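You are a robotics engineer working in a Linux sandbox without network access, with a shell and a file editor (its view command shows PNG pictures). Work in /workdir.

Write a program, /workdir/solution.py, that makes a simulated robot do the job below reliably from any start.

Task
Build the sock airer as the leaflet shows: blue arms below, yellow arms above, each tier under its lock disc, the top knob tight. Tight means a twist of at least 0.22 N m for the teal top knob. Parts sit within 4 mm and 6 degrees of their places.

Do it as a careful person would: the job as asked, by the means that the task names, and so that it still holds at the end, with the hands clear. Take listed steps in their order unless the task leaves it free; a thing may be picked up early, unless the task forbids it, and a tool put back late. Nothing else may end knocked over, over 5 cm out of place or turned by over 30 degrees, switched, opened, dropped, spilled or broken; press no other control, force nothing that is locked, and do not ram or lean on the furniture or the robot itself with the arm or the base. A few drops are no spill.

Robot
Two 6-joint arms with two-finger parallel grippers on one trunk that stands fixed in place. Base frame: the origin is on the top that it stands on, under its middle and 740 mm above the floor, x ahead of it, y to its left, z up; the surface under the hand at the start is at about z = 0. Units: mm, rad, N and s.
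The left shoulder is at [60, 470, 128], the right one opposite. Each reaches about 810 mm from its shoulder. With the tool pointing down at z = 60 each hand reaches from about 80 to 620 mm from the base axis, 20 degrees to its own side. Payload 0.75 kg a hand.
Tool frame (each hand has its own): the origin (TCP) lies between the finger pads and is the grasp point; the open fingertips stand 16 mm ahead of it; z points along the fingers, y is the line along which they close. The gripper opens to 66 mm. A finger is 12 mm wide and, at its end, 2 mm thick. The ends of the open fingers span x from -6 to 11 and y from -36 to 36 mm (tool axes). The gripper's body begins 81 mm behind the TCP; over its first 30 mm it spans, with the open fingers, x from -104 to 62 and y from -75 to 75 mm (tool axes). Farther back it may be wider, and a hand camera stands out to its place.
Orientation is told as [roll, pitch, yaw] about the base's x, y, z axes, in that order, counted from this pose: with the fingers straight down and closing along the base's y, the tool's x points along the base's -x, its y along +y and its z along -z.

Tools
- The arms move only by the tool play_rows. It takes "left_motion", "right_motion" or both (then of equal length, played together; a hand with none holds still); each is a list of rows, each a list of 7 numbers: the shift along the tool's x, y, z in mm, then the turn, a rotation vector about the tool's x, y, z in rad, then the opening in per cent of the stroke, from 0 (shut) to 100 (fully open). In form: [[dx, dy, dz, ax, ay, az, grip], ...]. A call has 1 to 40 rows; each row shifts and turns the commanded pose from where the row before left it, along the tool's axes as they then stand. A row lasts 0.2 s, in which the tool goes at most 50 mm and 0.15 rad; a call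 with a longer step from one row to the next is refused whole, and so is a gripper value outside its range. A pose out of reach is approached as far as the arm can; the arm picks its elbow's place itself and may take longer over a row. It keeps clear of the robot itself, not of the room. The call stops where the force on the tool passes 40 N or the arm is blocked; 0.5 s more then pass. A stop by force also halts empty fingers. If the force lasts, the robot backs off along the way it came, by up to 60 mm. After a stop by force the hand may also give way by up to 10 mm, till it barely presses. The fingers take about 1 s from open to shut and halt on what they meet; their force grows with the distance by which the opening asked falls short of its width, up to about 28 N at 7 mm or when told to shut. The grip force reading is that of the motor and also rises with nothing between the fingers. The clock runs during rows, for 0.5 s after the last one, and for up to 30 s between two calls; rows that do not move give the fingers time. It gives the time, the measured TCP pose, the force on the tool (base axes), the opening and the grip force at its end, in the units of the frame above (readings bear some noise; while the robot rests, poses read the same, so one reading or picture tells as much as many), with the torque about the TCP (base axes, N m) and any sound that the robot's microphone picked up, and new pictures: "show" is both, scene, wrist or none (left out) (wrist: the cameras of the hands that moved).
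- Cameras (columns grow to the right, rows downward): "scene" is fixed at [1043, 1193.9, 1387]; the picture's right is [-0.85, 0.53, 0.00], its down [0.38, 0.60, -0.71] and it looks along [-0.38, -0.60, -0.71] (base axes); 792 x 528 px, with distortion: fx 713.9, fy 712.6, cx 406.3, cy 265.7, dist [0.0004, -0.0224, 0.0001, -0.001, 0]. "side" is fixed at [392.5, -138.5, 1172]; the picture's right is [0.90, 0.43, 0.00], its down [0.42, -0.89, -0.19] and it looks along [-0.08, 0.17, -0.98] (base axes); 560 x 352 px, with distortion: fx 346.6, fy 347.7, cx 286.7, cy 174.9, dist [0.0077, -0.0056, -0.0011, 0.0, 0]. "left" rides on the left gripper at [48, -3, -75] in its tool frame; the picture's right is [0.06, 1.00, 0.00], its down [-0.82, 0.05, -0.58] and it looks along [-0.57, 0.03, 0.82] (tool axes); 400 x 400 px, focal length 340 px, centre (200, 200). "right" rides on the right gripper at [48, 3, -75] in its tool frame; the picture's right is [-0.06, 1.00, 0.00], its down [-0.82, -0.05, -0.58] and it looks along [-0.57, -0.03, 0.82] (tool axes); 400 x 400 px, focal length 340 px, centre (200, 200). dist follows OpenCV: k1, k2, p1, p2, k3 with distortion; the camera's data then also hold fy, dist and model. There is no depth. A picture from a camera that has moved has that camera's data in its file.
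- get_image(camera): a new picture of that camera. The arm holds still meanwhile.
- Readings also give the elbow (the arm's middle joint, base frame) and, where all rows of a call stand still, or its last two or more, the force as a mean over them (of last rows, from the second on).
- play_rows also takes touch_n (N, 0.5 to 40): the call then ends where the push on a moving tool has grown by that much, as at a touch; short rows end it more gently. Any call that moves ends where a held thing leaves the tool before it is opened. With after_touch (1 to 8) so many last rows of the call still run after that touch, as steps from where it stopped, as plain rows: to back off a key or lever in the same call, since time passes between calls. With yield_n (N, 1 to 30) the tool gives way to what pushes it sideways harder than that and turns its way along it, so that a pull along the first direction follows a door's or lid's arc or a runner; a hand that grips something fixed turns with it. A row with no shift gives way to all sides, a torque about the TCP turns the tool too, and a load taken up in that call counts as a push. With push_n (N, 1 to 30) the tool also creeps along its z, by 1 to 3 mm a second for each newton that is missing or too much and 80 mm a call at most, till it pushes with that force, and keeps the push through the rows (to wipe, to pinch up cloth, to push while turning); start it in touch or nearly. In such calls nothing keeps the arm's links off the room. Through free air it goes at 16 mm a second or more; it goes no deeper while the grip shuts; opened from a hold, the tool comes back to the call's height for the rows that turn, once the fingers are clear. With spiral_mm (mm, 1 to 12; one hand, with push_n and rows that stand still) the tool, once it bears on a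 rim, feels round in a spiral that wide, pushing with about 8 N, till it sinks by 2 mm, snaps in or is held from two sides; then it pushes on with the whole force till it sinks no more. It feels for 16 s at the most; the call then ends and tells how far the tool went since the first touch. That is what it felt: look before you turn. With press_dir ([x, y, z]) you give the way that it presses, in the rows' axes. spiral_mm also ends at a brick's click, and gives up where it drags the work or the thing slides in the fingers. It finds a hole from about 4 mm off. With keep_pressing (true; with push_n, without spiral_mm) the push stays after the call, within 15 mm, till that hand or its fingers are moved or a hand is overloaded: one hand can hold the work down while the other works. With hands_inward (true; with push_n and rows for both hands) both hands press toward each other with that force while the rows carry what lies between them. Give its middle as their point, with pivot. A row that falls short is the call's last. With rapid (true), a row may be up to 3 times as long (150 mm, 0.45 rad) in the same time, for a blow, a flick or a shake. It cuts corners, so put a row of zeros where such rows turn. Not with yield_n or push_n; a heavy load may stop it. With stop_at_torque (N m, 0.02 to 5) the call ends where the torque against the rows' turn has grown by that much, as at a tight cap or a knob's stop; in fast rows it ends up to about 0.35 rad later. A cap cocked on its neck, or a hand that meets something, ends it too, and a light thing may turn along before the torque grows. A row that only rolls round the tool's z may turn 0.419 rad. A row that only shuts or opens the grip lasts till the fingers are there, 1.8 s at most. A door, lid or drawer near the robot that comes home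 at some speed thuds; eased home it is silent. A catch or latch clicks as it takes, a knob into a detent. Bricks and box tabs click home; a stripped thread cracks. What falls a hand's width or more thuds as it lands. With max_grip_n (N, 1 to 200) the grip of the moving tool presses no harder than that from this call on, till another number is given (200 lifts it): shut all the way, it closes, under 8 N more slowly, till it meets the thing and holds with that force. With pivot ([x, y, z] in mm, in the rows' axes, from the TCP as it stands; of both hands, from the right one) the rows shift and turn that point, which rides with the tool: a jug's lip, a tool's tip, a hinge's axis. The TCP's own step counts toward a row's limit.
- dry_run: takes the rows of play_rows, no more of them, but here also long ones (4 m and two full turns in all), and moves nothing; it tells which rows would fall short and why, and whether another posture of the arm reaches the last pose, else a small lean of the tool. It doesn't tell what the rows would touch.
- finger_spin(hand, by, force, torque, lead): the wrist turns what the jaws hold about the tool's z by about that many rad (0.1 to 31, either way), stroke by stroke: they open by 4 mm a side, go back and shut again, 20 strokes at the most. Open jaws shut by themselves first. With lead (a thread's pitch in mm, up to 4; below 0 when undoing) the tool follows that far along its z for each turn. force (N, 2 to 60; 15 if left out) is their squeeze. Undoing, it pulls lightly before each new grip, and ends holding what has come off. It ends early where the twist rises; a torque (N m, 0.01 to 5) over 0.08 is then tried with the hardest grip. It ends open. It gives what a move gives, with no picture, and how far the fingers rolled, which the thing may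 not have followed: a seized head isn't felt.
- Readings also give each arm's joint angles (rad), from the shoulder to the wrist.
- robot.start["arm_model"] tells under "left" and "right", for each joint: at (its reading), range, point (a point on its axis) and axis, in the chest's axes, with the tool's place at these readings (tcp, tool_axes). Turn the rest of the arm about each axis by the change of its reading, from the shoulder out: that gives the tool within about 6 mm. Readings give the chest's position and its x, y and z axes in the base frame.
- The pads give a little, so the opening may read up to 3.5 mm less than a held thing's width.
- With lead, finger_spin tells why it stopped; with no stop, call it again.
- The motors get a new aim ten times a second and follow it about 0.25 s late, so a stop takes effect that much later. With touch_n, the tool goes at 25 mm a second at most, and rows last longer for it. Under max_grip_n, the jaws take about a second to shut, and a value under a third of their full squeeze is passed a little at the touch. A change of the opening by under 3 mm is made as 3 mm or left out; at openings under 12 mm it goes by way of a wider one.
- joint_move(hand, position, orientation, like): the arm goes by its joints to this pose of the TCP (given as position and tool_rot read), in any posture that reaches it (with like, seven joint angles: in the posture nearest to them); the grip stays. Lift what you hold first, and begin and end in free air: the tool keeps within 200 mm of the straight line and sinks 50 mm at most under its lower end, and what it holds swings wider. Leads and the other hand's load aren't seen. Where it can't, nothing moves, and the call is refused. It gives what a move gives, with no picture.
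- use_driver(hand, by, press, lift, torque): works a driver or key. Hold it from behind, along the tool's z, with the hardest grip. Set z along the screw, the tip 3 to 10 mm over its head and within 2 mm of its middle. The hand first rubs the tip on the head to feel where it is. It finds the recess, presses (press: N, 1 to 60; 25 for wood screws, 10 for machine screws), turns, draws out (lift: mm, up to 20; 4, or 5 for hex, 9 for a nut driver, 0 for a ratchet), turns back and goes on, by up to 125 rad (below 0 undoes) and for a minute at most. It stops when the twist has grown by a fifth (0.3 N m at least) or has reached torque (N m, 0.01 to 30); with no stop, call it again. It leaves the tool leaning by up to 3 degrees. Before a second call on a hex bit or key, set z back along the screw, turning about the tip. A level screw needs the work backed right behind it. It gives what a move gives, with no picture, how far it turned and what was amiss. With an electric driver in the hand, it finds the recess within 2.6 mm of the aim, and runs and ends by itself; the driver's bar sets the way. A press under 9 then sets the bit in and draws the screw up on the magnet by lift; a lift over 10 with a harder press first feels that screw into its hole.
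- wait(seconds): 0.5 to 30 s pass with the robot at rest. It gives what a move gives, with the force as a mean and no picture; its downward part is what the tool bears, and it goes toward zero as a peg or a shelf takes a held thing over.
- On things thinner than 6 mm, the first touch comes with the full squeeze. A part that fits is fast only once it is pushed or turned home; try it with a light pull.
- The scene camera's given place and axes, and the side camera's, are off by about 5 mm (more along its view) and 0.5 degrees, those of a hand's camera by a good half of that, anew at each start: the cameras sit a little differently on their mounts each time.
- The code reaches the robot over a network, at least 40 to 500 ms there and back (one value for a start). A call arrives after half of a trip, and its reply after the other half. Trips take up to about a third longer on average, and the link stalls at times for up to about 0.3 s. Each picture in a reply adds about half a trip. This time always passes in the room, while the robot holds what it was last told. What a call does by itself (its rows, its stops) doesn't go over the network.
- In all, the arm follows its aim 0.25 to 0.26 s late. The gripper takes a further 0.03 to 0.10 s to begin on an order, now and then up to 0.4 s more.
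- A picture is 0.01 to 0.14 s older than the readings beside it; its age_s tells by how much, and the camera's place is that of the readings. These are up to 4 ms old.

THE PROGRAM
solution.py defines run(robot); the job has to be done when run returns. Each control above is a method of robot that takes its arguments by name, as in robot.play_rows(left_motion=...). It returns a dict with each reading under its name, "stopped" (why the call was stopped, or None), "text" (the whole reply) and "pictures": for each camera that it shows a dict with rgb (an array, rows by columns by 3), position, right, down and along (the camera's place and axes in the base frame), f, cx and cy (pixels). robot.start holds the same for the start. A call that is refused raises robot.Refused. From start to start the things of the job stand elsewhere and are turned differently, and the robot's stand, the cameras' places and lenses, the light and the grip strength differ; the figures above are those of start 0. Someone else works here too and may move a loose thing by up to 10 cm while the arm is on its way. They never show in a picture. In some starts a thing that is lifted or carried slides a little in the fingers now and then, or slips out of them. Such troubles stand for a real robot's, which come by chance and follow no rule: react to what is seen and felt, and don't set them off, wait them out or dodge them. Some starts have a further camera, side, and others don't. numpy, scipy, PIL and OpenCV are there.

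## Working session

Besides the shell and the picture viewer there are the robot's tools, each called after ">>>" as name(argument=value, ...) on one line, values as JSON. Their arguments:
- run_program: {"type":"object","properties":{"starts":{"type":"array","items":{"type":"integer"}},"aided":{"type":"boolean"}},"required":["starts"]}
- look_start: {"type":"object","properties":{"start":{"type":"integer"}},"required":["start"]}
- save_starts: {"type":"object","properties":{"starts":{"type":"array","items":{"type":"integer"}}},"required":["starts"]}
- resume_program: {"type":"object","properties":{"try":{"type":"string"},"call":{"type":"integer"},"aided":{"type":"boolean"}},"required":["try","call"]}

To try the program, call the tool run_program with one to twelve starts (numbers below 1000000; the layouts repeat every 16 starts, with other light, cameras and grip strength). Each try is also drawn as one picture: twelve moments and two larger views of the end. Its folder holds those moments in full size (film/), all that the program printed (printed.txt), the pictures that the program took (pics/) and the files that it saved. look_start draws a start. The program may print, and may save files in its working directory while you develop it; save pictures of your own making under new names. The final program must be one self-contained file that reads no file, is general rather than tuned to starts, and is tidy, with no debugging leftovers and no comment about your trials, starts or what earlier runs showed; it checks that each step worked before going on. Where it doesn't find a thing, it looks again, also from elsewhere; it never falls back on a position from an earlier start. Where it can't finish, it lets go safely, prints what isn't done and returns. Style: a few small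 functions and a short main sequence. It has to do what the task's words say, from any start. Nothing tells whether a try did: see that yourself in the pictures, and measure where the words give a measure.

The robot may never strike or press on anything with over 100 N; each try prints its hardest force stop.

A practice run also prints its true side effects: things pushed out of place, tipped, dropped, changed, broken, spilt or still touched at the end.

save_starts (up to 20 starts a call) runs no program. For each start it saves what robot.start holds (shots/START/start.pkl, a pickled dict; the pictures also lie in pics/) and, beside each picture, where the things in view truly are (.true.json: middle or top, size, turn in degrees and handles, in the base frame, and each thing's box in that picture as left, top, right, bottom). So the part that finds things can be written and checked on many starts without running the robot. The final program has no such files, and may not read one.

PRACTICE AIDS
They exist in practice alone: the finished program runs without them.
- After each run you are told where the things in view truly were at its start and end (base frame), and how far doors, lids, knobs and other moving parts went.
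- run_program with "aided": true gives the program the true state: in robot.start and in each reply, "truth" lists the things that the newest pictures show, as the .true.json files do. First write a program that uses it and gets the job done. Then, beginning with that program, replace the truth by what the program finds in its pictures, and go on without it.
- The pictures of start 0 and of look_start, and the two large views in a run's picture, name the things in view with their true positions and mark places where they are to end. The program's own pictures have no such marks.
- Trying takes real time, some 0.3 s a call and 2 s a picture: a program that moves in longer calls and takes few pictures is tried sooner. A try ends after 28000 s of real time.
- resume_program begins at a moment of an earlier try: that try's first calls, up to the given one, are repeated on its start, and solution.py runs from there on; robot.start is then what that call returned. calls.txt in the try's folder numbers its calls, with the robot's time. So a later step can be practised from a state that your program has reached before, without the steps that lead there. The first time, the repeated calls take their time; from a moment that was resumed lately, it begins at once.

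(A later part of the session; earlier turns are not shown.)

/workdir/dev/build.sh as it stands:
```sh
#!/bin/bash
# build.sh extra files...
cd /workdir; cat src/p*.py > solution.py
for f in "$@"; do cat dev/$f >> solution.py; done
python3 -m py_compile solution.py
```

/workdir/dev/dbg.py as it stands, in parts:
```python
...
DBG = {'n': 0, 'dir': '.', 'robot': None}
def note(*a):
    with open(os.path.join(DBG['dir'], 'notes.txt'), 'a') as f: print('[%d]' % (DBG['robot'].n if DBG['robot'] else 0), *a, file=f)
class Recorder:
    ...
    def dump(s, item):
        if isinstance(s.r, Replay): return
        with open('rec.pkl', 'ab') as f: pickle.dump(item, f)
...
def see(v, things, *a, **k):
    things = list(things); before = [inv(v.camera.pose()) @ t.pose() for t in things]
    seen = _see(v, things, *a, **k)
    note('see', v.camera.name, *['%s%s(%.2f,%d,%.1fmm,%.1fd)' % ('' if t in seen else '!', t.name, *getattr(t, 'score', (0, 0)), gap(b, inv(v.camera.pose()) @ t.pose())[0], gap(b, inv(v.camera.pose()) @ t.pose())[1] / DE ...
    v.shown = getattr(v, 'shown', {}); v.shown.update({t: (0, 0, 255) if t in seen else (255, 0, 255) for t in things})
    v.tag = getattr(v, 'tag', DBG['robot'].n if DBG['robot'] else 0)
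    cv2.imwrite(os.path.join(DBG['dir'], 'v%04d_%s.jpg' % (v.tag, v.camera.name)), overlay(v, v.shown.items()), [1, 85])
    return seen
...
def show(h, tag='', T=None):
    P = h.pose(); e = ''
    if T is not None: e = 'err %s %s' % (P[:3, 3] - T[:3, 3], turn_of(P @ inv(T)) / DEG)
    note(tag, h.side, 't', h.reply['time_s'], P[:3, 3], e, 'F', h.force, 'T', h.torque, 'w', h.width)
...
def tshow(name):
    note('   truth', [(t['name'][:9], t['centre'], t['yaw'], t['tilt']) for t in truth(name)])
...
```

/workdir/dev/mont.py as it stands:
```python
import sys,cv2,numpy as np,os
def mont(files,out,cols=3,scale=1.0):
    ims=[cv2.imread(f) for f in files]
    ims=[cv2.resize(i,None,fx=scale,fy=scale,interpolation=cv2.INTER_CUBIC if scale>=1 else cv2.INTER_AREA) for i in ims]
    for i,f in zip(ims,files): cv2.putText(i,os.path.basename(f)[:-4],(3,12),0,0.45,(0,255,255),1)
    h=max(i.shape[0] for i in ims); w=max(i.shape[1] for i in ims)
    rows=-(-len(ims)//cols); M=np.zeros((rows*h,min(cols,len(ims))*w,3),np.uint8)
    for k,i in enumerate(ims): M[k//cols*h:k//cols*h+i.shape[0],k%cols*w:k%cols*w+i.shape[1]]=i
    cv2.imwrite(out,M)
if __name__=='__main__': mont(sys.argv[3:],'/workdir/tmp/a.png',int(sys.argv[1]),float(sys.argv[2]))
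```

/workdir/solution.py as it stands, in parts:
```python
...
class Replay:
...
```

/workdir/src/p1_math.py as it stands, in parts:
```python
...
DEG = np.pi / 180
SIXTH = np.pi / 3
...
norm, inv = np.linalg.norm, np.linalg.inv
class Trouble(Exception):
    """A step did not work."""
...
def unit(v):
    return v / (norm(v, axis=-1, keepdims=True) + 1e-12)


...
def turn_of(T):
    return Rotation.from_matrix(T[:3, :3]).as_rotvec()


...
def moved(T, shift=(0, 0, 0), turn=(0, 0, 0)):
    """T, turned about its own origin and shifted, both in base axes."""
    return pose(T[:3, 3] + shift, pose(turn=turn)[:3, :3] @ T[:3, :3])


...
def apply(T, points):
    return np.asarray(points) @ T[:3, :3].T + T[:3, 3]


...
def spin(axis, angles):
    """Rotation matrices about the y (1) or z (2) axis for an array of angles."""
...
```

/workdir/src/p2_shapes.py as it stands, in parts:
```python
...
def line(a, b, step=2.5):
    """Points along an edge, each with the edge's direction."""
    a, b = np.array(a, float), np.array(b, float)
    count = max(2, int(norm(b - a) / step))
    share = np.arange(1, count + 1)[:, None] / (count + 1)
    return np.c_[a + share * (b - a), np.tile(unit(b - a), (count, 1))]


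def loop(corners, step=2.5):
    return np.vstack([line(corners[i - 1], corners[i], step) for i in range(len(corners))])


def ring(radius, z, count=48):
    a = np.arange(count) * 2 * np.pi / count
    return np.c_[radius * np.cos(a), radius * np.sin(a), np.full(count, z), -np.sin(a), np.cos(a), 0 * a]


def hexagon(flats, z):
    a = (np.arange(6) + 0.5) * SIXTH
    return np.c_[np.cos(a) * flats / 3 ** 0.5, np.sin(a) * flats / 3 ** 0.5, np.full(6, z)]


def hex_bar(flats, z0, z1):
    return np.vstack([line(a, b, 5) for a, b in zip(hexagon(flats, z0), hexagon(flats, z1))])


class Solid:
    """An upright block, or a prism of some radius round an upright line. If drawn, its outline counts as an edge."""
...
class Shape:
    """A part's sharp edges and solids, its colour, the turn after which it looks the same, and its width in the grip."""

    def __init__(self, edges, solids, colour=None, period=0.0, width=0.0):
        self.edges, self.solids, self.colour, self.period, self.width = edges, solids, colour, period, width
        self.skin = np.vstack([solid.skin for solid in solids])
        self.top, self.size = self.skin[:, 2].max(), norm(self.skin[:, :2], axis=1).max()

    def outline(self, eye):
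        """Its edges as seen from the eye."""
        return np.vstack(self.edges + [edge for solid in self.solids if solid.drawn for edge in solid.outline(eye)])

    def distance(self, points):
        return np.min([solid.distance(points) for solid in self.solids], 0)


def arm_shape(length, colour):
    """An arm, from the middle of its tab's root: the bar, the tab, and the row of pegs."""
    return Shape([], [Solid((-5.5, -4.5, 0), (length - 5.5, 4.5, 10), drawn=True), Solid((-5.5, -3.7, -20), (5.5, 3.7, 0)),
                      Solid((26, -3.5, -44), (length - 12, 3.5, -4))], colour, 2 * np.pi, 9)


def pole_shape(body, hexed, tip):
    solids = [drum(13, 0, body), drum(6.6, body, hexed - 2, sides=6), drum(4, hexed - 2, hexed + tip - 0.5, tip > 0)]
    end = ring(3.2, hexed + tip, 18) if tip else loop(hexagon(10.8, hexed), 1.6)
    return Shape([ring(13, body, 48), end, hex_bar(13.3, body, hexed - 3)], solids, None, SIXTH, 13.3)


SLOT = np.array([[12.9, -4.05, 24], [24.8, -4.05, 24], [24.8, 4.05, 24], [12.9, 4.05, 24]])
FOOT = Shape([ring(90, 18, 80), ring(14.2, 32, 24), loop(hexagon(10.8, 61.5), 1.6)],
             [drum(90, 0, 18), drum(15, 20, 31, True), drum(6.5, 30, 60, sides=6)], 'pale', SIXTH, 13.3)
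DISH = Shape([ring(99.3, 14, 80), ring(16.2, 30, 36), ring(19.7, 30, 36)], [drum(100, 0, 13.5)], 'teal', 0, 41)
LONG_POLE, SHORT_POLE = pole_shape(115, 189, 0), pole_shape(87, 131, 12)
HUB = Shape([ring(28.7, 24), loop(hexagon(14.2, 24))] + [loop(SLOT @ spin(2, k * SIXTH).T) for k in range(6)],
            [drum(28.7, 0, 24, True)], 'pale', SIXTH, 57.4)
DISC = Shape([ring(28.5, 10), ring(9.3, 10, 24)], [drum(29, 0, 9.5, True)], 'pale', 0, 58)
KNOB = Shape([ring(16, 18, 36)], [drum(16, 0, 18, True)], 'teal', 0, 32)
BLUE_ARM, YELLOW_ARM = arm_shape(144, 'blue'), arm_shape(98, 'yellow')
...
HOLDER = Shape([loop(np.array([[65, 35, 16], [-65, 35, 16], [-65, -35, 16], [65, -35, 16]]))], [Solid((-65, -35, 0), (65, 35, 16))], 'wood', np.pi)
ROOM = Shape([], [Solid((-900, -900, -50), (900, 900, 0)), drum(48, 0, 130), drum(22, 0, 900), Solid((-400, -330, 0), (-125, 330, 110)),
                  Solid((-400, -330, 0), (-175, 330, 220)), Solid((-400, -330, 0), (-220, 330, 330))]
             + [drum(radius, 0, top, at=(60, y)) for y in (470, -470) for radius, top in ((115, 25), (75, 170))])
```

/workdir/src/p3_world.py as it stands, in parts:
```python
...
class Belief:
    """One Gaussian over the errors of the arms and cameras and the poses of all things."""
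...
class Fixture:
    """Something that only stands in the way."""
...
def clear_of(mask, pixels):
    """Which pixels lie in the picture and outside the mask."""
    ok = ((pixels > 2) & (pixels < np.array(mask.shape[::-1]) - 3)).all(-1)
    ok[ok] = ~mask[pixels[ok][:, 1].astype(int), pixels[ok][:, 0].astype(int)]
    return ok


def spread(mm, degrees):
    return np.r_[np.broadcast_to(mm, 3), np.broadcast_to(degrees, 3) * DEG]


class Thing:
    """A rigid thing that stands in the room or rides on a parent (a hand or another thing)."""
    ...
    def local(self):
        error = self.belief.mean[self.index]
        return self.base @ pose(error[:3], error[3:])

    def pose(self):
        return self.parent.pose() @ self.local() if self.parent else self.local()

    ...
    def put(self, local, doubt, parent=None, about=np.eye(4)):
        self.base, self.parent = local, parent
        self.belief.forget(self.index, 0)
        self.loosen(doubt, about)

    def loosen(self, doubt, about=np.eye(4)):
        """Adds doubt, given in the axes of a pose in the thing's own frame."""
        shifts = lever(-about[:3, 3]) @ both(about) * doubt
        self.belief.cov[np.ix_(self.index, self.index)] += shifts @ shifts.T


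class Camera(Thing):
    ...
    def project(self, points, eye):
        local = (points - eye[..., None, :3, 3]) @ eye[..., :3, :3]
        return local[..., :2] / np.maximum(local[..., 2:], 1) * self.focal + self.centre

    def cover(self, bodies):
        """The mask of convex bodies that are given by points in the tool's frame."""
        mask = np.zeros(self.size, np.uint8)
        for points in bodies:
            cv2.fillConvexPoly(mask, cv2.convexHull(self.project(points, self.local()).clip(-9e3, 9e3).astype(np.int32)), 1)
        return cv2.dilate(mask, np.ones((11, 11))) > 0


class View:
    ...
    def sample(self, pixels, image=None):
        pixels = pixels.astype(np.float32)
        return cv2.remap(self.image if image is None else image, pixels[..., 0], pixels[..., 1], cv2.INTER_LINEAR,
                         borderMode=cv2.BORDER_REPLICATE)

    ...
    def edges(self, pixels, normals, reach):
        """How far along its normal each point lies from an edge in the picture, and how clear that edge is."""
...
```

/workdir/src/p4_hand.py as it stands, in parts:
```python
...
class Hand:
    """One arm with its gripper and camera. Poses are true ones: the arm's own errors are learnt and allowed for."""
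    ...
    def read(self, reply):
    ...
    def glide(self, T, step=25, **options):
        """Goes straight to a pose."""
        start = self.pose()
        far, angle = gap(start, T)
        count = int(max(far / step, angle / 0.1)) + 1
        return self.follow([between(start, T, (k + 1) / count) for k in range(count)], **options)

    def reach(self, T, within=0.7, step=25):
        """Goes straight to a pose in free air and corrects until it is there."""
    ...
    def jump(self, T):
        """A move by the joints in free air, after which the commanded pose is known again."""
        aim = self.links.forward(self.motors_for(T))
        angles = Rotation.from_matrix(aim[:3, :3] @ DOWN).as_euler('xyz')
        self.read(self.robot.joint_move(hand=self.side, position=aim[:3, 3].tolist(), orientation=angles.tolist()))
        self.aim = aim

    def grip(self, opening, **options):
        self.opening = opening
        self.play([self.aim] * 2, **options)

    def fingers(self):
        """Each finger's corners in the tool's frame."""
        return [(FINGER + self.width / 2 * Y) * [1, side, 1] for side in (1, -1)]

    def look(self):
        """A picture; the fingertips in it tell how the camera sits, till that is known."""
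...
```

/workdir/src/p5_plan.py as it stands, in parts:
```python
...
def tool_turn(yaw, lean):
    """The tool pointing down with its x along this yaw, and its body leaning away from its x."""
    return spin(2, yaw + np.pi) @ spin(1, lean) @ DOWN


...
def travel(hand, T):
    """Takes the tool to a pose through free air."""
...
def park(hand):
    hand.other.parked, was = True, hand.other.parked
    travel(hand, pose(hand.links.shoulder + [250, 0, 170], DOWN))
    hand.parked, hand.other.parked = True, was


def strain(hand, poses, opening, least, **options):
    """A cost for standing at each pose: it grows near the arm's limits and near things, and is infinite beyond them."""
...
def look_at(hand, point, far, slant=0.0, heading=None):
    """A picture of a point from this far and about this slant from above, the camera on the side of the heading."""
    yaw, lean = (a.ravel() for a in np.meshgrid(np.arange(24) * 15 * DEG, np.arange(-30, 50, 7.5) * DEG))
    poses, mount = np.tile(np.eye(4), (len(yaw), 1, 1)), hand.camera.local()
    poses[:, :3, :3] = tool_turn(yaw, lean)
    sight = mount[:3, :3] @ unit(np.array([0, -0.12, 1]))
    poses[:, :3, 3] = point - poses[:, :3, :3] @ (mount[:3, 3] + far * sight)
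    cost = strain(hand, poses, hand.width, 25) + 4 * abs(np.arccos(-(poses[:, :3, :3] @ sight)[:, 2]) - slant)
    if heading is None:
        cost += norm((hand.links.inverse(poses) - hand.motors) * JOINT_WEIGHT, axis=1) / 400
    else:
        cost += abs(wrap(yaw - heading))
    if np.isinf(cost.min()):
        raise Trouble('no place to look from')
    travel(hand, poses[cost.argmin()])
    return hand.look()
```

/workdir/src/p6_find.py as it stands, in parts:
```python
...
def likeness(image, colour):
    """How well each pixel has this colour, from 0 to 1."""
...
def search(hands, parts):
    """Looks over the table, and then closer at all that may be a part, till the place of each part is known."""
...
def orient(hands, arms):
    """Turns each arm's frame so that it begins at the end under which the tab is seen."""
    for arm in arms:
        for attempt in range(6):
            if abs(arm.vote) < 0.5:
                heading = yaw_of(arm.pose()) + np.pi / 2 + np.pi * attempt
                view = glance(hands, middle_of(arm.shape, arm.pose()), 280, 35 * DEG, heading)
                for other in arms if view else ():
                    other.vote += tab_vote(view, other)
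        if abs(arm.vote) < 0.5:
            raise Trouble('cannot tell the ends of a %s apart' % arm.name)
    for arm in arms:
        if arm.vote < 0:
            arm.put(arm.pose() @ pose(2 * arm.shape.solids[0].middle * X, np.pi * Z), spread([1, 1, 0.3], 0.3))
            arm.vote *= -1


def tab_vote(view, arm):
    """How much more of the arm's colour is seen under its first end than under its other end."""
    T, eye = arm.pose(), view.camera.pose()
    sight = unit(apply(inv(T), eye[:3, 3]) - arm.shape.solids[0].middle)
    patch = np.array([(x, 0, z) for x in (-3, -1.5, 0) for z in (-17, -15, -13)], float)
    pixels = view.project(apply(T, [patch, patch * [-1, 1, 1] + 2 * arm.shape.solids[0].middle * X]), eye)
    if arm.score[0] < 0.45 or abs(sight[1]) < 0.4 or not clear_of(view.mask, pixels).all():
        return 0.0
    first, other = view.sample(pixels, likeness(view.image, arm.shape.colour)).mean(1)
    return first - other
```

View /workdir/tmp/a.png

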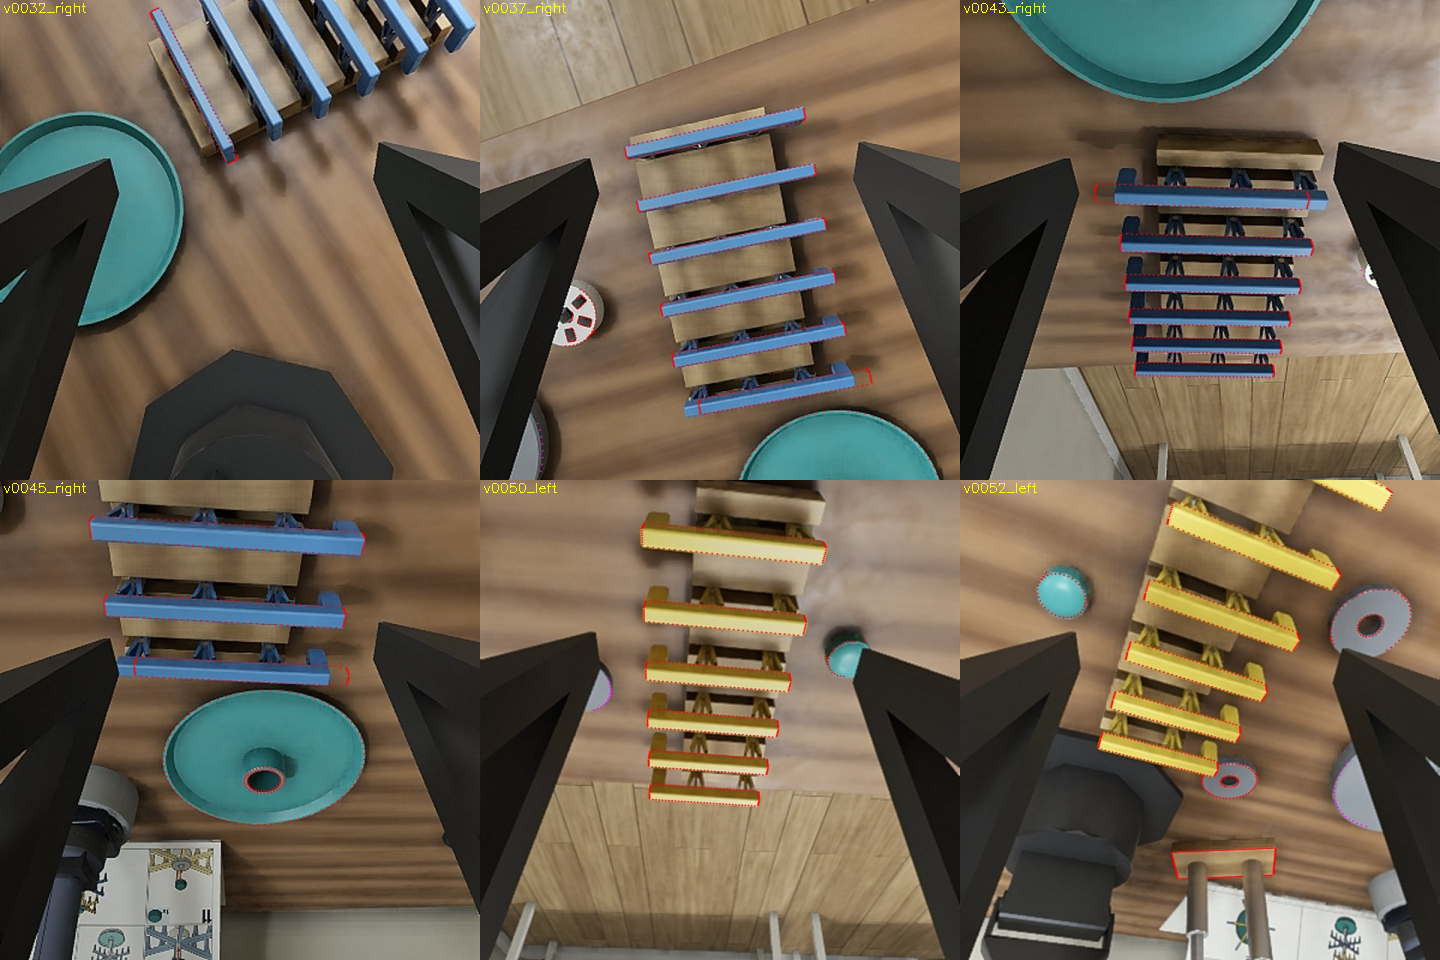

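```bash
cd /workdir && python3 - <<'E'
p='src/p6_find.py'; s=open(p).read()
i=s.index('def tab_vote')
s=s[:i]+'''def tab_vote(view, arm):
    """Sets the arm's ends by a picture from its side, and tells how much more colour is seen under its first end than under the other."""
    T, eye, bar = arm.pose(), view.camera.pose(), arm.shape.solids[0]
    colour, shifts = likeness(view.image, arm.shape.colour), np.arange(-14, 14.1)
    ends = np.array([(side * (bar.half[0] + out), 0, 5) for out in (-4, -2, 2, 4) for side in (-1, 1)]) + bar.middle
    pixels = view.project(apply(T, ends + shifts[:, None, None] * X), eye)
    if arm.score[0] < 0.45 or abs(unit(apply(inv(T), eye[:3, 3]) - bar.middle)[1]) < 0.4 or not clear_of(view.mask, pixels[4:-4]).all():
        return 0.0
    fits = view.sample(pixels, colour) @ np.repeat([1, -1], 4)
    shift = shifts[fits > fits.max() - 0.5].mean()
    if abs(shift) > 2:
        arm.put(T := T @ pose(shift * X), spread([1.5, 1, 0.3], 0.3))
    tab = np.array([(x, 0, z) for x in (-2, 0, 2) for z in (-17, -15, -13)], float)
    first, other = view.sample(view.project(apply(T, [tab, tab * [-1, 1, 1] + 2 * bar.middle * X]), eye), colour).mean(1)
    return first - other
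'''
open(p,'w').write(s)

p='src/p2_shapes.py'; s=open(p).read()
s=s.replace('''    """A part's sharp edges and solids, its colour, the turn after which it looks the same, and its width in the grip."""

    def __init__(self, edges, solids, colour=None, period=0.0, width=0.0):
        self.edges, self.solids, self.colour, self.period, self.width = edges, solids, colour, period, width
''','''    """A part's sharp edges and solids, its colour, the turn after which it looks the same, and its width and height at the grip."""

    def __init__(self, edges, solids, colour=None, period=0.0, width=0.0, grip=0.0):
        self.edges, self.solids, self.colour, self.period, self.width, self.grip = edges, solids, colour, period, width, grip
''')
s=s.replace('''    return Shape([], [Solid((-5.5, -4.5, 0), (length - 5.5, 4.5, 10), drawn=True), Solid((-5.5, -3.7, -20), (5.5, 3.7, 0)),
                      Solid((26, -3.5, -44), (length - 12, 3.5, -4))], colour, 2 * np.pi, 9)''',
'''    solids = [Solid((-5.5, -4.5, 0), (length - 5.5, 4.5, 10), drawn=True), Solid((-5.5, -3.7, -19.3), (5.5, 3.7, 1), drawn=True),
              Solid((26, -3.5, -44), (length - 12, 3.5, -4))]
    return Shape([line((x, -4, 10), (x, 4, 10), 1) for x in (-5.3, length - 5.7)], solids, colour, 2 * np.pi, 9, 4.5)''')
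s=s.replace("solids, None, SIXTH, 13.3)","solids, None, SIXTH, 13.3, hexed - 18)")
s=s.replace("'pale', SIXTH, 13.3)","'pale', SIXTH, 13.3, 42)").replace("'teal', 0, 41)","'teal', 0, 41, 16)").replace("'pale', SIXTH, 57.4)","'pale', SIXTH, 57.4, 12)").replace("'pale', 0, 58)","'pale', 0, 58, 0)").replace("'teal', 0, 32)","'teal', 0, 32, 8)")
open(p,'w').write(s)
E
cat > src/p7_skills.py <<'E'

# ---------------------------------------------------------------- taking and placing

PAD = np.array([3, 0, 12.0])
LEANS = np.array([-30, -20, -10, 0, 10, 20, 30, 40, 50]) * DEG


def raised(T, height):
    T = np.array(T)
    T[..., 2, 3] += height
    return T


def copies(shape):
    """The turns that leave a shape as it was."""
    return np.array([pose(turn=angle * Z) for angle in np.arange(0, 6.28, shape.period or 15 * DEG)])


def grasps(shape):
    """Ways to hold a shape: the tool's poses in its frame, and what each costs."""
    arm = shape.period > np.pi
    yaws = (np.pi, 0) if arm else np.arange(4) * 15 * DEG if shape is HUB else (SIXTH / 2,)
    poses, costs = [], []
    for out, yaw, lean in itertools.product((16, 24, 34, 46, 60) if arm else (0,), yaws, LEANS):
        height = shape.grip if arm else max(shape.grip, 1.2 + 4.5 * np.cos(lean) + 5.1 * abs(np.sin(lean)))
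        poses.append(pose((out, 0, height), tool_turn(yaw, lean)) @ pose(-PAD))
        costs.append(2 * (lean - 0.15) ** 2 + out / 40 + 0.4 * (arm and yaw == 0))
    return np.array(poses), np.array(costs)


def opening_for(shape):
    return min(66, shape.width + 18)


def ease(hand, part, T, heights, opening, least, skip=()):
    """For each grasp: the least strain of holding the part at T and above it, and the turn of the part that gives it."""
    turns, poses = copies(part.shape), grasps(part.shape)[0]
    tools = (T @ turns[:, None] @ poses).reshape(-1, 4, 4)
    cost = np.zeros(len(tools))
    for height in heights:
        ok = np.isfinite(cost)
        cost[ok] += strain(hand, raised(tools[ok], height), opening, least, skip=(part, *skip), load=False) / len(heights)
    cost = cost.reshape(len(turns), -1)
    return cost.min(0), turns[cost.argmin(0)]


def plan(hands, part, goal, depth, rise):
    """The best hand and grasp for taking a part to a goal, with their cost and the turn of the goal that goes with them."""
    poses, costs = grasps(part.shape)
    plans = []
    for hand in hands:
        at_start, start_turns = ease(hand, part, part.pose(), (5, rise), opening_for(part.shape), 3)
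        at_goal, goal_turns = ease(hand, part, goal, (5, depth + 10), min(66, part.shape.width + 8), 2)
        k = np.argmin(total := costs + at_start + at_goal)
        plans.append((total[k], hand, start_turns[k] @ poses[k], goal_turns[k] @ inv(start_turns[k])))
    return min(plans, key=lambda plan: plan[0])


def take(hand, part, grasp, rise):
    """Looks at a part from close by, grips it and lifts it."""
    hand.grip(66)
    travel(hand, raised(part.pose() @ grasp, max(rise, 60)))
    part.loosen(spread([1.5, 1.5, 0.1], [0.1, 0.1, 0.5 * (part.shape.period > 0)]))
    if not hand.look().see([part]):
        raise Trouble('the %s is not where it was' % part.name)
    hand.opening = opening_for(part.shape)
    hand.reach(raised(part.pose() @ grasp, 28), 1.5)
    if not hand.look().see([part]):
        raise Trouble('the %s is not where it was' % part.name)
    hand.reach(raised(part.pose() @ grasp, 28), 1.5)
    hand.reach(part.pose() @ grasp, 1.0, 12)
    show(hand, 'at grasp', part.pose() @ grasp)
    hand.grip(0)
    show(hand, 'shut', part.pose() @ grasp)
    if abs(hand.width - part.shape.width) > 3:
        raise Trouble('the fingers missed the %s' % part.name)
    miss = inv(hand.pose() @ pose(PAD)) @ part.pose() @ grasp @ pose(PAD)
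    part.put(pose(PAD + miss[:3, 3] * [1, 0, 1], turn_of(miss) * Y) @ pose(-PAD) @ inv(grasp), spread([0.7, 0.3, 0.7], [0.5, 0.7, 0.7]), hand, grasp @ pose(PAD))
    hand.held = part
    hand.glide(raised(hand.pose(), rise), 15)
    show(hand, 'lifted')
    hand.look().see([part])


def peek(hand, T, thing):
    """A picture from a pose near T at which the held part hides little of the thing."""
    load = [apply(hand.held.local(), solid.skin) for solid in hand.held.shape.solids] if hand.held else []
    mask, yaw = hand.camera.cover(hand.fingers() + load), np.arctan2(T[1, 0], T[0, 0])
    shifts = np.array(list(itertools.product(np.arange(-60, 31, 15), np.arange(-45, 46, 15), (8, 25, 50, 80))), float)
    poses = np.array([moved(T, shift) for shift in shifts @ spin(2, yaw).T])
    pixels = hand.camera.project(apply(thing.pose(), thing.shape.edges[-1][:, :3]), poses @ hand.camera.local())
    hidden = 1 - clear_of(mask, pixels).mean(1)
    cost = strain(hand, poses, hand.width, 6) + 5 * hidden + norm(shifts, axis=1) / 60
    if np.isinf(cost.min()):
        raise Trouble('no place to look from')
    note('peek', shifts[cost.argmin()], hidden[cost.argmin()])
    travel(hand, poses[cost.argmin()])
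    return hand.look()


def let_go(hand, rise):
    hand.held = None
    hand.grip(min(66, hand.width + 9))
    hand.glide(raised(hand.pose(), rise), 12)


def insert(hand, base, seat, depth, guides):
    """Lowers the held part onto its seat on the base; it first meets the guides at this depth above the seat."""
    part = hand.held

    def aim(height):
        return raised(base.pose() @ seat, height) @ inv(part.local())

    view = peek(hand, aim(depth + 5), guides[0])
    view.see([part] + guides)
    hand.reach(aim(depth + 12), 2)
    hand.look().see([part] + guides)
    hand.reach(aim(depth + 4), 0.5, 10)
    show(hand, 'hover', aim(depth + 4))
    for height in (depth - 4, depth - 9, 3, 0, -4):
        hand.glide(aim(height), 4, free=False)
        show(hand, 'down %.0f' % height, aim(height))
        if hand.pose()[2, 3] - aim(height)[2, 3] > 5:
            break
    hand.look().see([part] + guides)
    part.put(seat, spread([0.5, 0.5, 0.5], [0.5, 0.5, 2 * (part.shape.period > 0)]), base)
    let_go(hand, max(depth + 10, 50))
    hand.grip(66)
    hand.look().see([part] + guides)


def mount(hands, part, base, seat, depth, guides, rise=45):
    cost, hand, grasp, turn = plan(hands, part, base.pose() @ seat, depth, rise)
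    note('PLAN', part.name, hand.side, cost, grasp[:3, 3], np.arccos(-grasp[2, 2]) / DEG, grasp[:3, 0])
    if np.isinf(cost):
        raise Trouble('no way to mount the ' + part.name)
    take(hand, part, grasp, rise)
    insert(hand, base, seat @ turn, depth, guides)
E
python3 - <<'E'
p='/workdir/src/p2_shapes.py'; s=open(p).read()
s=s.replace("return Shape([ring(13, body, 48), end, hex_bar(13.3, body, hexed - 3)]","return Shape([ring(13, body, 48), hex_bar(13.3, body, hexed - 3), end]")
s=s.replace("HUB = Shape([ring(28.7, 24), loop(hexagon(14.2, 24))] + [loop(SLOT @ spin(2, k * SIXTH).T) for k in range(6)],","HUB = Shape([ring(28.7, 24), loop(hexagon(14.2, 24)), np.vstack([loop(SLOT @ spin(2, k * SIXTH).T) for k in range(6)])],")
open(p,'w').write(s)
E
cat >> dev/dbg.py <<'E'
import io
def _named(): return {k: v for k, v in globals().items() if isinstance(v, (Shape, type)) and k[0] != '_'}
def checkpoint(state):
    names = {id(v): k for k, v in _named().items()}
    class P(pickle.Pickler):
        def persistent_id(s, o): return 'robot' if o is DBG['robot'] else names.get(id(o))
    with open(os.path.join(DBG['dir'], 'ck%04d.pkl' % DBG['robot'].n), 'wb') as f: P(f).dump((DBG['robot'].n, state))
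    note('CHECKPOINT')
def restore(path, robot=None):
    class U(pickle.Unpickler):
        def persistent_load(s, k): return robot if k == 'robot' else globals()[k]
    n, state = U(open(path, 'rb')).load()
    if robot is not None: robot.n = n
    return state
E
cat > dev/ex9.py <<'E'
def setup(robot):
    B=Belief(); L,R=hands=[Hand(robot,B,s) for s in ('left','right')]; L.other,R.other=R,L
    parts=[Thing(B,n,s,np.eye(4),spread(0,0)) for n,s,k in (('foot',FOOT,1),('dish',DISH,1),('hub',HUB,2),('disc',DISC,2),('knob',KNOB,1),('blue',BLUE_ARM,6),('yellow',YELLOW_ARM,6),('holder',HOLDER,1),('long',LONG_POLE,1),('short',SHORT_POLE,1)) for _ in range(k)]
    for p in parts: p.vote=0.
    B.fixtures=[Fixture(ROOM),Fixture(Shape([],[Solid((-150,-650,0),(600,650,205))]))]
    for h in hands: h.jump(moved(h.pose(),[0,0,270-h.pose()[2,3]]))
    for h in hands: park(h)
    search(hands,parts)
    B.fixtures.pop()
    for s in (BLUE_ARM,YELLOW_ARM): orient(hands,[p for p in parts if p.shape is s])
    return B,hands,parts
def run(robot):
    robot=Recorder(robot)
    B,hands,parts=setup(robot); checkpoint((B,hands,parts))
    foot,dish,hub,hub2,disc,disc2,knob=parts[:7]; blue=parts[7:13]; yellow=parts[13:19]; holder,long,short=parts[19:]
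    try:
        mount(hands,dish,foot,pose(20*Z),42,[foot]); checkpoint((B,hands,parts)); tshow('dish'); tshow('foot')
        mount(hands,long,foot,pose(32*Z),29.5,[foot,dish]); checkpoint((B,hands,parts)); tshow('pole')
        mount(hands,hub,long,pose(115*Z),74,[long]); checkpoint((B,hands,parts)); tshow('hub')
        for k in range(2):
            mount(hands,blue[k],hub,pose(turn=k*SIXTH*Z)@pose((18.85,0,24)),20,[hub,long]); checkpoint((B,hands,parts)); tshow('blue')
    except Trouble as e: print(e)
E
bash dev/build.sh dbg.py ex9.py
```

```text
(no output)
```

>>> run_program(starts=[15,1], aided=true)

```text
start 15: the program crashed; ended at 231 s after 47 calls; force stops 0; side effects: none; picture: runs/011_start15/film.png
truly, at the start (base frame, mm): airer foot middle [184.0, 75.0, 31.0], turned 93.0 degrees; teal drip dish middle [62.0, -250.0, 15.0], turned 86.0 degrees; long airer pole middle [-2.0, 226.0, 111.0], turned 97.0 degrees; white hub middle [309.0, -110.0, 12.0], turned -90.0 degrees; long blue arm middle [453.0, -289.0, 33.0], turned 90.0 degrees; long blue arm middle [409.0, -290.0, 33.0], turned 90.0 degrees; long blue arm middle [365.0, -290.0, 33.0], turned 90.0 degrees; long blue arm middle [321.0, -290.0, 33.0], turned 90.0 degrees; long blue arm middle [277.0, -290.0, 33.0], turned 90.0 degrees; long blue arm middle [233.0, -291.0, 33.0], turned 90.0 degrees; grey lock disc middle [409.0, 196.0, 5.0], turned -140.0 degrees; short airer pole middle [-10.0, 295.0, 88.0], turned 97.0 degrees; white hub middle [356.0, 82.0, 12.0], turned -85.0 degrees; short yellow arm middle [453.0, 358.0, 33.0], turned 87.0 degrees; short yellow arm middle [409.0, 360.0, 33.0], turned 87.0 degrees; short yellow arm middle [365.0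, 362.0, 33.0], turned 87.0 degrees
truly, at the end (base frame, mm): airer foot middle [184.0, 75.0, 31.0], turned 93.0 degrees; teal drip dish middle [62.0, -250.0, 15.0], turned 86.0 degrees; long airer pole middle [-2.0, 226.0, 111.0], turned 97.0 degrees; white hub middle [309.0, -110.0, 12.0], turned -90.0 degrees; long blue arm middle [453.0, -289.0, 33.0], turned 90.0 degrees; long blue arm middle [409.0, -290.0, 33.0], turned 90.0 degrees; long blue arm middle [365.0, -290.0, 33.0], turned 90.0 degrees; long blue arm middle [321.0, -290.0, 33.0], turned 90.0 degrees; long blue arm middle [277.0, -290.0, 33.0], turned 90.0 degrees; long blue arm middle [233.0, -291.0, 33.0], turned 90.0 degrees; grey lock disc middle [409.0, 196.0, 5.0], turned -140.0 degrees; short airer pole middle [-10.0, 295.0, 88.0], turned 97.0 degrees; white hub middle [356.0, 82.0, 12.0], turned -85.0 degrees; short yellow arm middle [453.0, 358.0, 33.0], turned 87.0 degrees; short yellow arm middle [409.0, 360.0, 33.0], turned 87.0 degrees; short yellow arm middle [365.0, 362.0, 33.0], turned 87.0 degrees
Traceback (most recent call last):
  File "solution.py", line 1161, in run
    B,hands,parts=setup(robot); checkpoint((B,hands,parts))
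                  ~~~~~^^^^^^^
  File "solution.py", line 1157, in setup
    for s in (BLUE_ARM,YELLOW_ARM): orient(hands,[p for p in parts if p.shape is s])
                                    ~~~~~~^^^^^^^^^^^^^^^^^^^^^^^^^^^^^^^^^^^^^^^^^^
  File "solution.py", line 906, in orient
    raise Trouble('cannot tell the ends of a %s apart' % arm.name)
<run_path>.Trouble: cannot tell the ends of a blue apart

start 1: the program crashed; ended at 254 s after 51 calls; force stops 0; side effects: none; picture: runs/011_start1/film.png
truly, at the start (base frame, mm): airer foot middle [179.0, 46.0, 31.0], turned 78.0 degrees; teal drip dish middle [19.0, -203.0, 15.0], turned 94.0 degrees; long airer pole middle [6.0, 212.0, 111.0], turned 58.0 degrees; white hub middle [396.0, 1.0, 12.0], turned 166.0 degrees; long blue arm middle [416.0, -313.0, 33.0], turned 82.0 degrees; long blue arm middle [373.0, -307.0, 33.0], turned 82.0 degrees; long blue arm middle [329.0, -301.0, 33.0], turned 82.0 degrees; long blue arm middle [285.0, -295.0, 33.0], turned 82.0 degrees; long blue arm middle [242.0, -289.0, 33.0], turned 82.0 degrees; long blue arm middle [198.0, -283.0, 33.0], turned 82.0 degrees; grey lock disc middle [157.0, 233.0, 5.0], turned 23.0 degrees; short airer pole middle [43.0, 272.0, 88.0], turned 58.0 degrees; white hub middle [385.0, 109.0, 12.0], turned 62.0 degrees; short yellow arm middle [446.0, 337.0, 33.0], turned 92.0 degrees; short yellow arm middle [402.0, 335.0, 33.0], turned 92.0 degrees; short yellow arm middle [358.0, 334.0, 33.0], turned 92.0 degrees
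truly, at the end (base frame, mm): airer foot middle [179.0, 46.0, 31.0], turned 78.0 degrees; teal drip dish middle [19.0, -203.0, 15.0], turned 94.0 degrees; long airer pole middle [6.0, 212.0, 111.0], turned 58.0 degrees; white hub middle [396.0, 1.0, 12.0], turned 166.0 degrees; long blue arm middle [416.0, -313.0, 33.0], turned 82.0 degrees; long blue arm middle [373.0, -307.0, 33.0], turned 82.0 degrees; long blue arm middle [329.0, -301.0, 33.0], turned 82.0 degrees; long blue arm middle [285.0, -295.0, 33.0], turned 82.0 degrees; long blue arm middle [242.0, -289.0, 33.0], turned 82.0 degrees; long blue arm middle [198.0, -283.0, 33.0], turned 82.0 degrees; grey lock disc middle [157.0, 233.0, 5.0], turned 23.0 degrees; short airer pole middle [43.0, 272.0, 88.0], turned 58.0 degrees; white hub middle [385.0, 109.0, 12.0], turned 62.0 degrees; short yellow arm middle [446.0, 337.0, 33.0], turned 92.0 degrees; short yellow arm middle [402.0, 335.0, 33.0], turned 92.0 degrees; short yellow arm middle [358.0, 334.0, 33.0], turned 92.0 degrees
Traceback (most recent call last):
  File "solution.py", line 1161, in run
    B,hands,parts=setup(robot); checkpoint((B,hands,parts))
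                  ~~~~~^^^^^^^
  File "solution.py", line 1157, in setup
    for s in (BLUE_ARM,YELLOW_ARM): orient(hands,[p for p in parts if p.shape is s])
                                    ~~~~~~^^^^^^^^^^^^^^^^^^^^^^^^^^^^^^^^^^^^^^^^^^
  File "solution.py", line 906, in orient
    raise Trouble('cannot tell the ends of a %s apart' % arm.name)
<run_path>.Trouble: cannot tell the ends of a blue apart
```

```bash
cd /workdir && tail -8 runs/011_start15/notes.txt | cut -c1-300; cat > dev/replay.py <<'E'
import sys
run_dir=sys.argv[1]; src=open(sys.argv[2] if len(sys.argv)>2 else '/workdir/solution.py').read()
exec(compile(src,'solution.py','exec')); DBG['dir']='/workdir/tmp'; open('/workdir/tmp/notes.txt','w')
run(Replay(run_dir+'/rec.pkl'))
E
python3 dev/mont.py 3 0.6 $(ls runs/011_start15/v*.jpg | tail -3)
```

```text
[35] see right
[35] see right dish(0.95,152,3.8mm,0.6d)
[37] see right blue(0.80,153,3.3mm,0.8d) blue(0.82,155,3.5mm,0.7d) blue(0.82,156,3.9mm,0.7d) blue(0.93,146,4.5mm,0.7d) blue(0.92,157,4.1mm,0.8d) blue(0.64,150,4.0mm,0.8d)
[39] see right hub(0.92,40,3.8mm,0.3d) blue(0.81,147,3.9mm,0.3d) blue(0.84,150,3.9mm,0.2d) blue(0.70,146,3.8mm,0.2d) blue(0.72,155,4.0mm,0.3d) dish(0.56,152,3.2mm,0.5d)
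[41] see right blue(0.79,153,1.7mm,0.4d) blue(0.85,155,1.9mm,0.4d) blue(0.86,156,2.1mm,0.4d) blue(0.96,146,2.7mm,0.4d) blue(0.98,157,2.5mm,0.5d) blue(0.73,150,1.5mm,0.4d)
[43] see right hub(0.95,38,2.2mm,0.2d) blue(0.84,148,2.5mm,0.2d) blue(0.87,150,2.4mm,0.2d) blue(0.76,146,2.4mm,0.1d) blue(0.76,155,2.5mm,0.2d) dish(0.65,152,2.2mm,0.3d)
[45] see right blue(0.77,148,0.9mm,0.2d) blue(0.81,155,1.0mm,0.2d) blue(0.83,156,1.1mm,0.2d) blue(0.97,146,1.4mm,0.2d) blue(0.92,157,1.2mm,0.2d) blue(0.73,150,0.8mm,0.2d)
[47] see right hub(0.97,36,1.9mm,0.2d) blue(0.85,132,2.1mm,0.1d) blue(0.83,150,2.1mm,0.1d) blue(0.72,146,2.0mm,0.1d) blue(0.77,155,2.2mm,0.1d) dish(0.68,152,2.1mm,0.2d)
```

View /workdir/tmp/a.png

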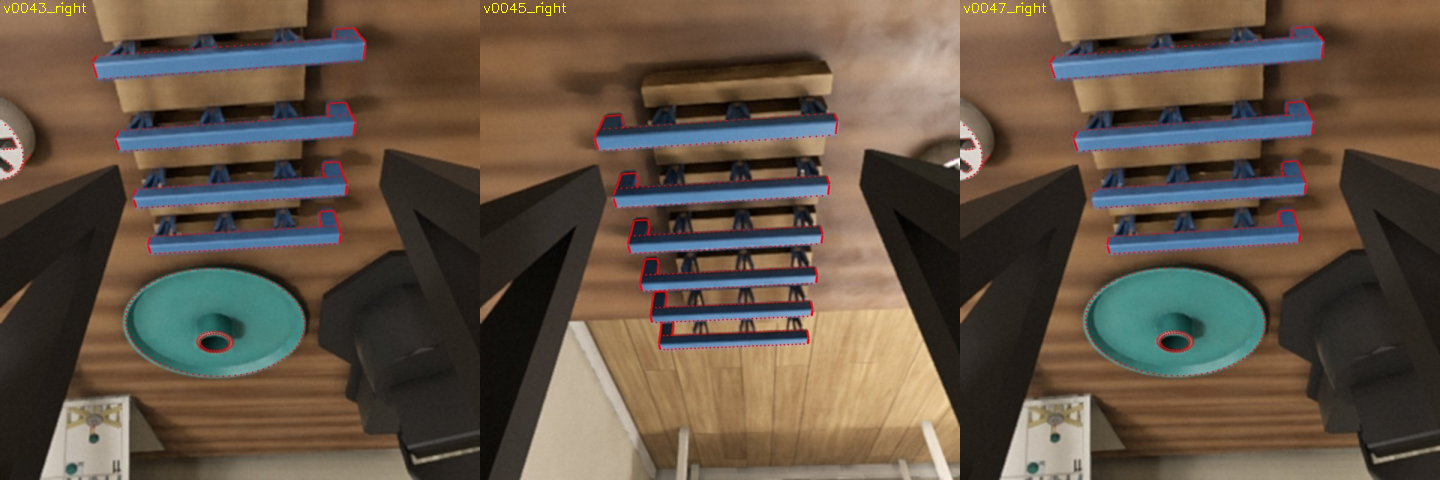

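```bash
cd /workdir && sed -i 's/arm.pose()), 280, 35 \* DEG, heading)/arm.pose()), 350, 35 * DEG, heading)/; s/clear_of(view.mask, pixels\[4:-4\])/clear_of(view.mask, pixels[8:-8])/' src/p6_find.py && bash dev/build.sh dbg.py ex9.py
```

```text
(no output)
```

>>> run_program(starts=[15,1], aided=true)

```text
start 15: the program crashed; ended at 371 s after 79 calls; force stops 0; side effects: none; picture: runs/012_start15/film.png
truly, at the start (base frame, mm): airer foot middle [184.0, 75.0, 31.0], turned 93.0 degrees; teal drip dish middle [62.0, -250.0, 15.0], turned 86.0 degrees; long airer pole middle [-2.0, 226.0, 111.0], turned 97.0 degrees; white hub middle [309.0, -110.0, 12.0], turned -90.0 degrees; long blue arm middle [453.0, -289.0, 33.0], turned 90.0 degrees; long blue arm middle [409.0, -290.0, 33.0], turned 90.0 degrees; long blue arm middle [365.0, -290.0, 33.0], turned 90.0 degrees; long blue arm middle [321.0, -290.0, 33.0], turned 90.0 degrees; long blue arm middle [277.0, -290.0, 33.0], turned 90.0 degrees; long blue arm middle [233.0, -291.0, 33.0], turned 90.0 degrees; grey lock disc middle [409.0, 196.0, 5.0], turned -140.0 degrees; short airer pole middle [-10.0, 295.0, 88.0], turned 97.0 degrees; white hub middle [356.0, 82.0, 12.0], turned -85.0 degrees; short yellow arm middle [453.0, 358.0, 33.0], turned 87.0 degrees; short yellow arm middle [409.0, 360.0, 33.0], turned 87.0 degrees; short yellow arm middle [365.0, 362.0, 33.0], turned 87.0 degrees
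truly, at the end (base frame, mm): airer foot middle [184.0, 75.0, 31.0], turned 93.0 degrees; teal drip dish middle [62.0, -250.0, 15.0], turned 86.0 degrees; long airer pole middle [-2.0, 226.0, 111.0], turned 97.0 degrees; white hub middle [309.0, -110.0, 12.0], turned -90.0 degrees; long blue arm middle [453.0, -289.0, 33.0], turned 90.0 degrees; long blue arm middle [409.0, -290.0, 33.0], turned 90.0 degrees; long blue arm middle [365.0, -290.0, 33.0], turned 90.0 degrees; long blue arm middle [321.0, -290.0, 33.0], turned 90.0 degrees; long blue arm middle [277.0, -290.0, 33.0], turned 90.0 degrees; long blue arm middle [233.0, -291.0, 33.0], turned 90.0 degrees; grey lock disc middle [409.0, 196.0, 5.0], turned -140.0 degrees; short airer pole middle [-10.0, 295.0, 88.0], turned 97.0 degrees; white hub middle [356.0, 82.0, 12.0], turned -85.0 degrees; short yellow arm middle [453.0, 358.0, 33.0], turned 87.0 degrees; short yellow arm middle [409.0, 360.0, 33.0], turned 87.0 degrees; short yellow arm middle [365.0, 362.0, 33.0], turned 87.0 degrees
Traceback (most recent call last):
  File "solution.py", line 1161, in run
    B,hands,parts=setup(robot); checkpoint((B,hands,parts))
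                  ~~~~~^^^^^^^
  File "solution.py", line 1157, in setup
    for s in (BLUE_ARM,YELLOW_ARM): orient(hands,[p for p in parts if p.shape is s])
                                    ~~~~~~^^^^^^^^^^^^^^^^^^^^^^^^^^^^^^^^^^^^^^^^^^
  File "solution.py", line 906, in orient
    raise Trouble('cannot tell the ends of a %s apart' % arm.name)
<run_path>.Trouble: cannot tell the ends of a yellow apart

start 1: the program crashed; ended at 298 s after 62 calls; force stops 0; side effects: none; picture: runs/012_start1/film.png
truly, at the start (base frame, mm): airer foot middle [179.0, 46.0, 31.0], turned 78.0 degrees; teal drip dish middle [19.0, -203.0, 15.0], turned 94.0 degrees; long airer pole middle [6.0, 212.0, 111.0], turned 58.0 degrees; white hub middle [396.0, 1.0, 12.0], turned 166.0 degrees; long blue arm middle [416.0, -313.0, 33.0], turned 82.0 degrees; long blue arm middle [373.0, -307.0, 33.0], turned 82.0 degrees; long blue arm middle [329.0, -301.0, 33.0], turned 82.0 degrees; long blue arm middle [285.0, -295.0, 33.0], turned 82.0 degrees; long blue arm middle [242.0, -289.0, 33.0], turned 82.0 degrees; long blue arm middle [198.0, -283.0, 33.0], turned 82.0 degrees; grey lock disc middle [157.0, 233.0, 5.0], turned 23.0 degrees; short airer pole middle [43.0, 272.0, 88.0], turned 58.0 degrees; white hub middle [385.0, 109.0, 12.0], turned 62.0 degrees; short yellow arm middle [446.0, 337.0, 33.0], turned 92.0 degrees; short yellow arm middle [402.0, 335.0, 33.0], turned 92.0 degrees; short yellow arm middle [358.0, 334.0, 33.0], turned 92.0 degrees
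truly, at the end (base frame, mm): airer foot middle [179.0, 46.0, 31.0], turned 78.0 degrees; teal drip dish middle [19.0, -203.0, 15.0], turned 94.0 degrees; long airer pole middle [6.0, 212.0, 111.0], turned 58.0 degrees; white hub middle [396.0, 1.0, 12.0], turned 166.0 degrees; long blue arm middle [416.0, -313.0, 33.0], turned 82.0 degrees; long blue arm middle [373.0, -307.0, 33.0], turned 82.0 degrees; long blue arm middle [329.0, -301.0, 33.0], turned 82.0 degrees; long blue arm middle [285.0, -295.0, 33.0], turned 82.0 degrees; long blue arm middle [242.0, -289.0, 33.0], turned 82.0 degrees; long blue arm middle [198.0, -283.0, 33.0], turned 82.0 degrees; grey lock disc middle [157.0, 233.0, 5.0], turned 23.0 degrees; short airer pole middle [43.0, 272.0, 88.0], turned 58.0 degrees; white hub middle [385.0, 109.0, 12.0], turned 62.0 degrees; short yellow arm middle [446.0, 337.0, 33.0], turned 92.0 degrees; short yellow arm middle [402.0, 335.0, 33.0], turned 92.0 degrees; short yellow arm middle [358.0, 334.0, 33.0], turned 92.0 degrees
Traceback (most recent call last):
  File "solution.py", line 1161, in run
    B,hands,parts=setup(robot); checkpoint((B,hands,parts))
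                  ~~~~~^^^^^^^
  File "solution.py", line 1157, in setup
    for s in (BLUE_ARM,YELLOW_ARM): orient(hands,[p for p in parts if p.shape is s])
                                    ~~~~~~^^^^^^^^^^^^^^^^^^^^^^^^^^^^^^^^^^^^^^^^^^
  File "solution.py", line 906, in orient
    raise Trouble('cannot tell the ends of a %s apart' % arm.name)
<run_path>.Trouble: cannot tell the ends of a yellow apart
```

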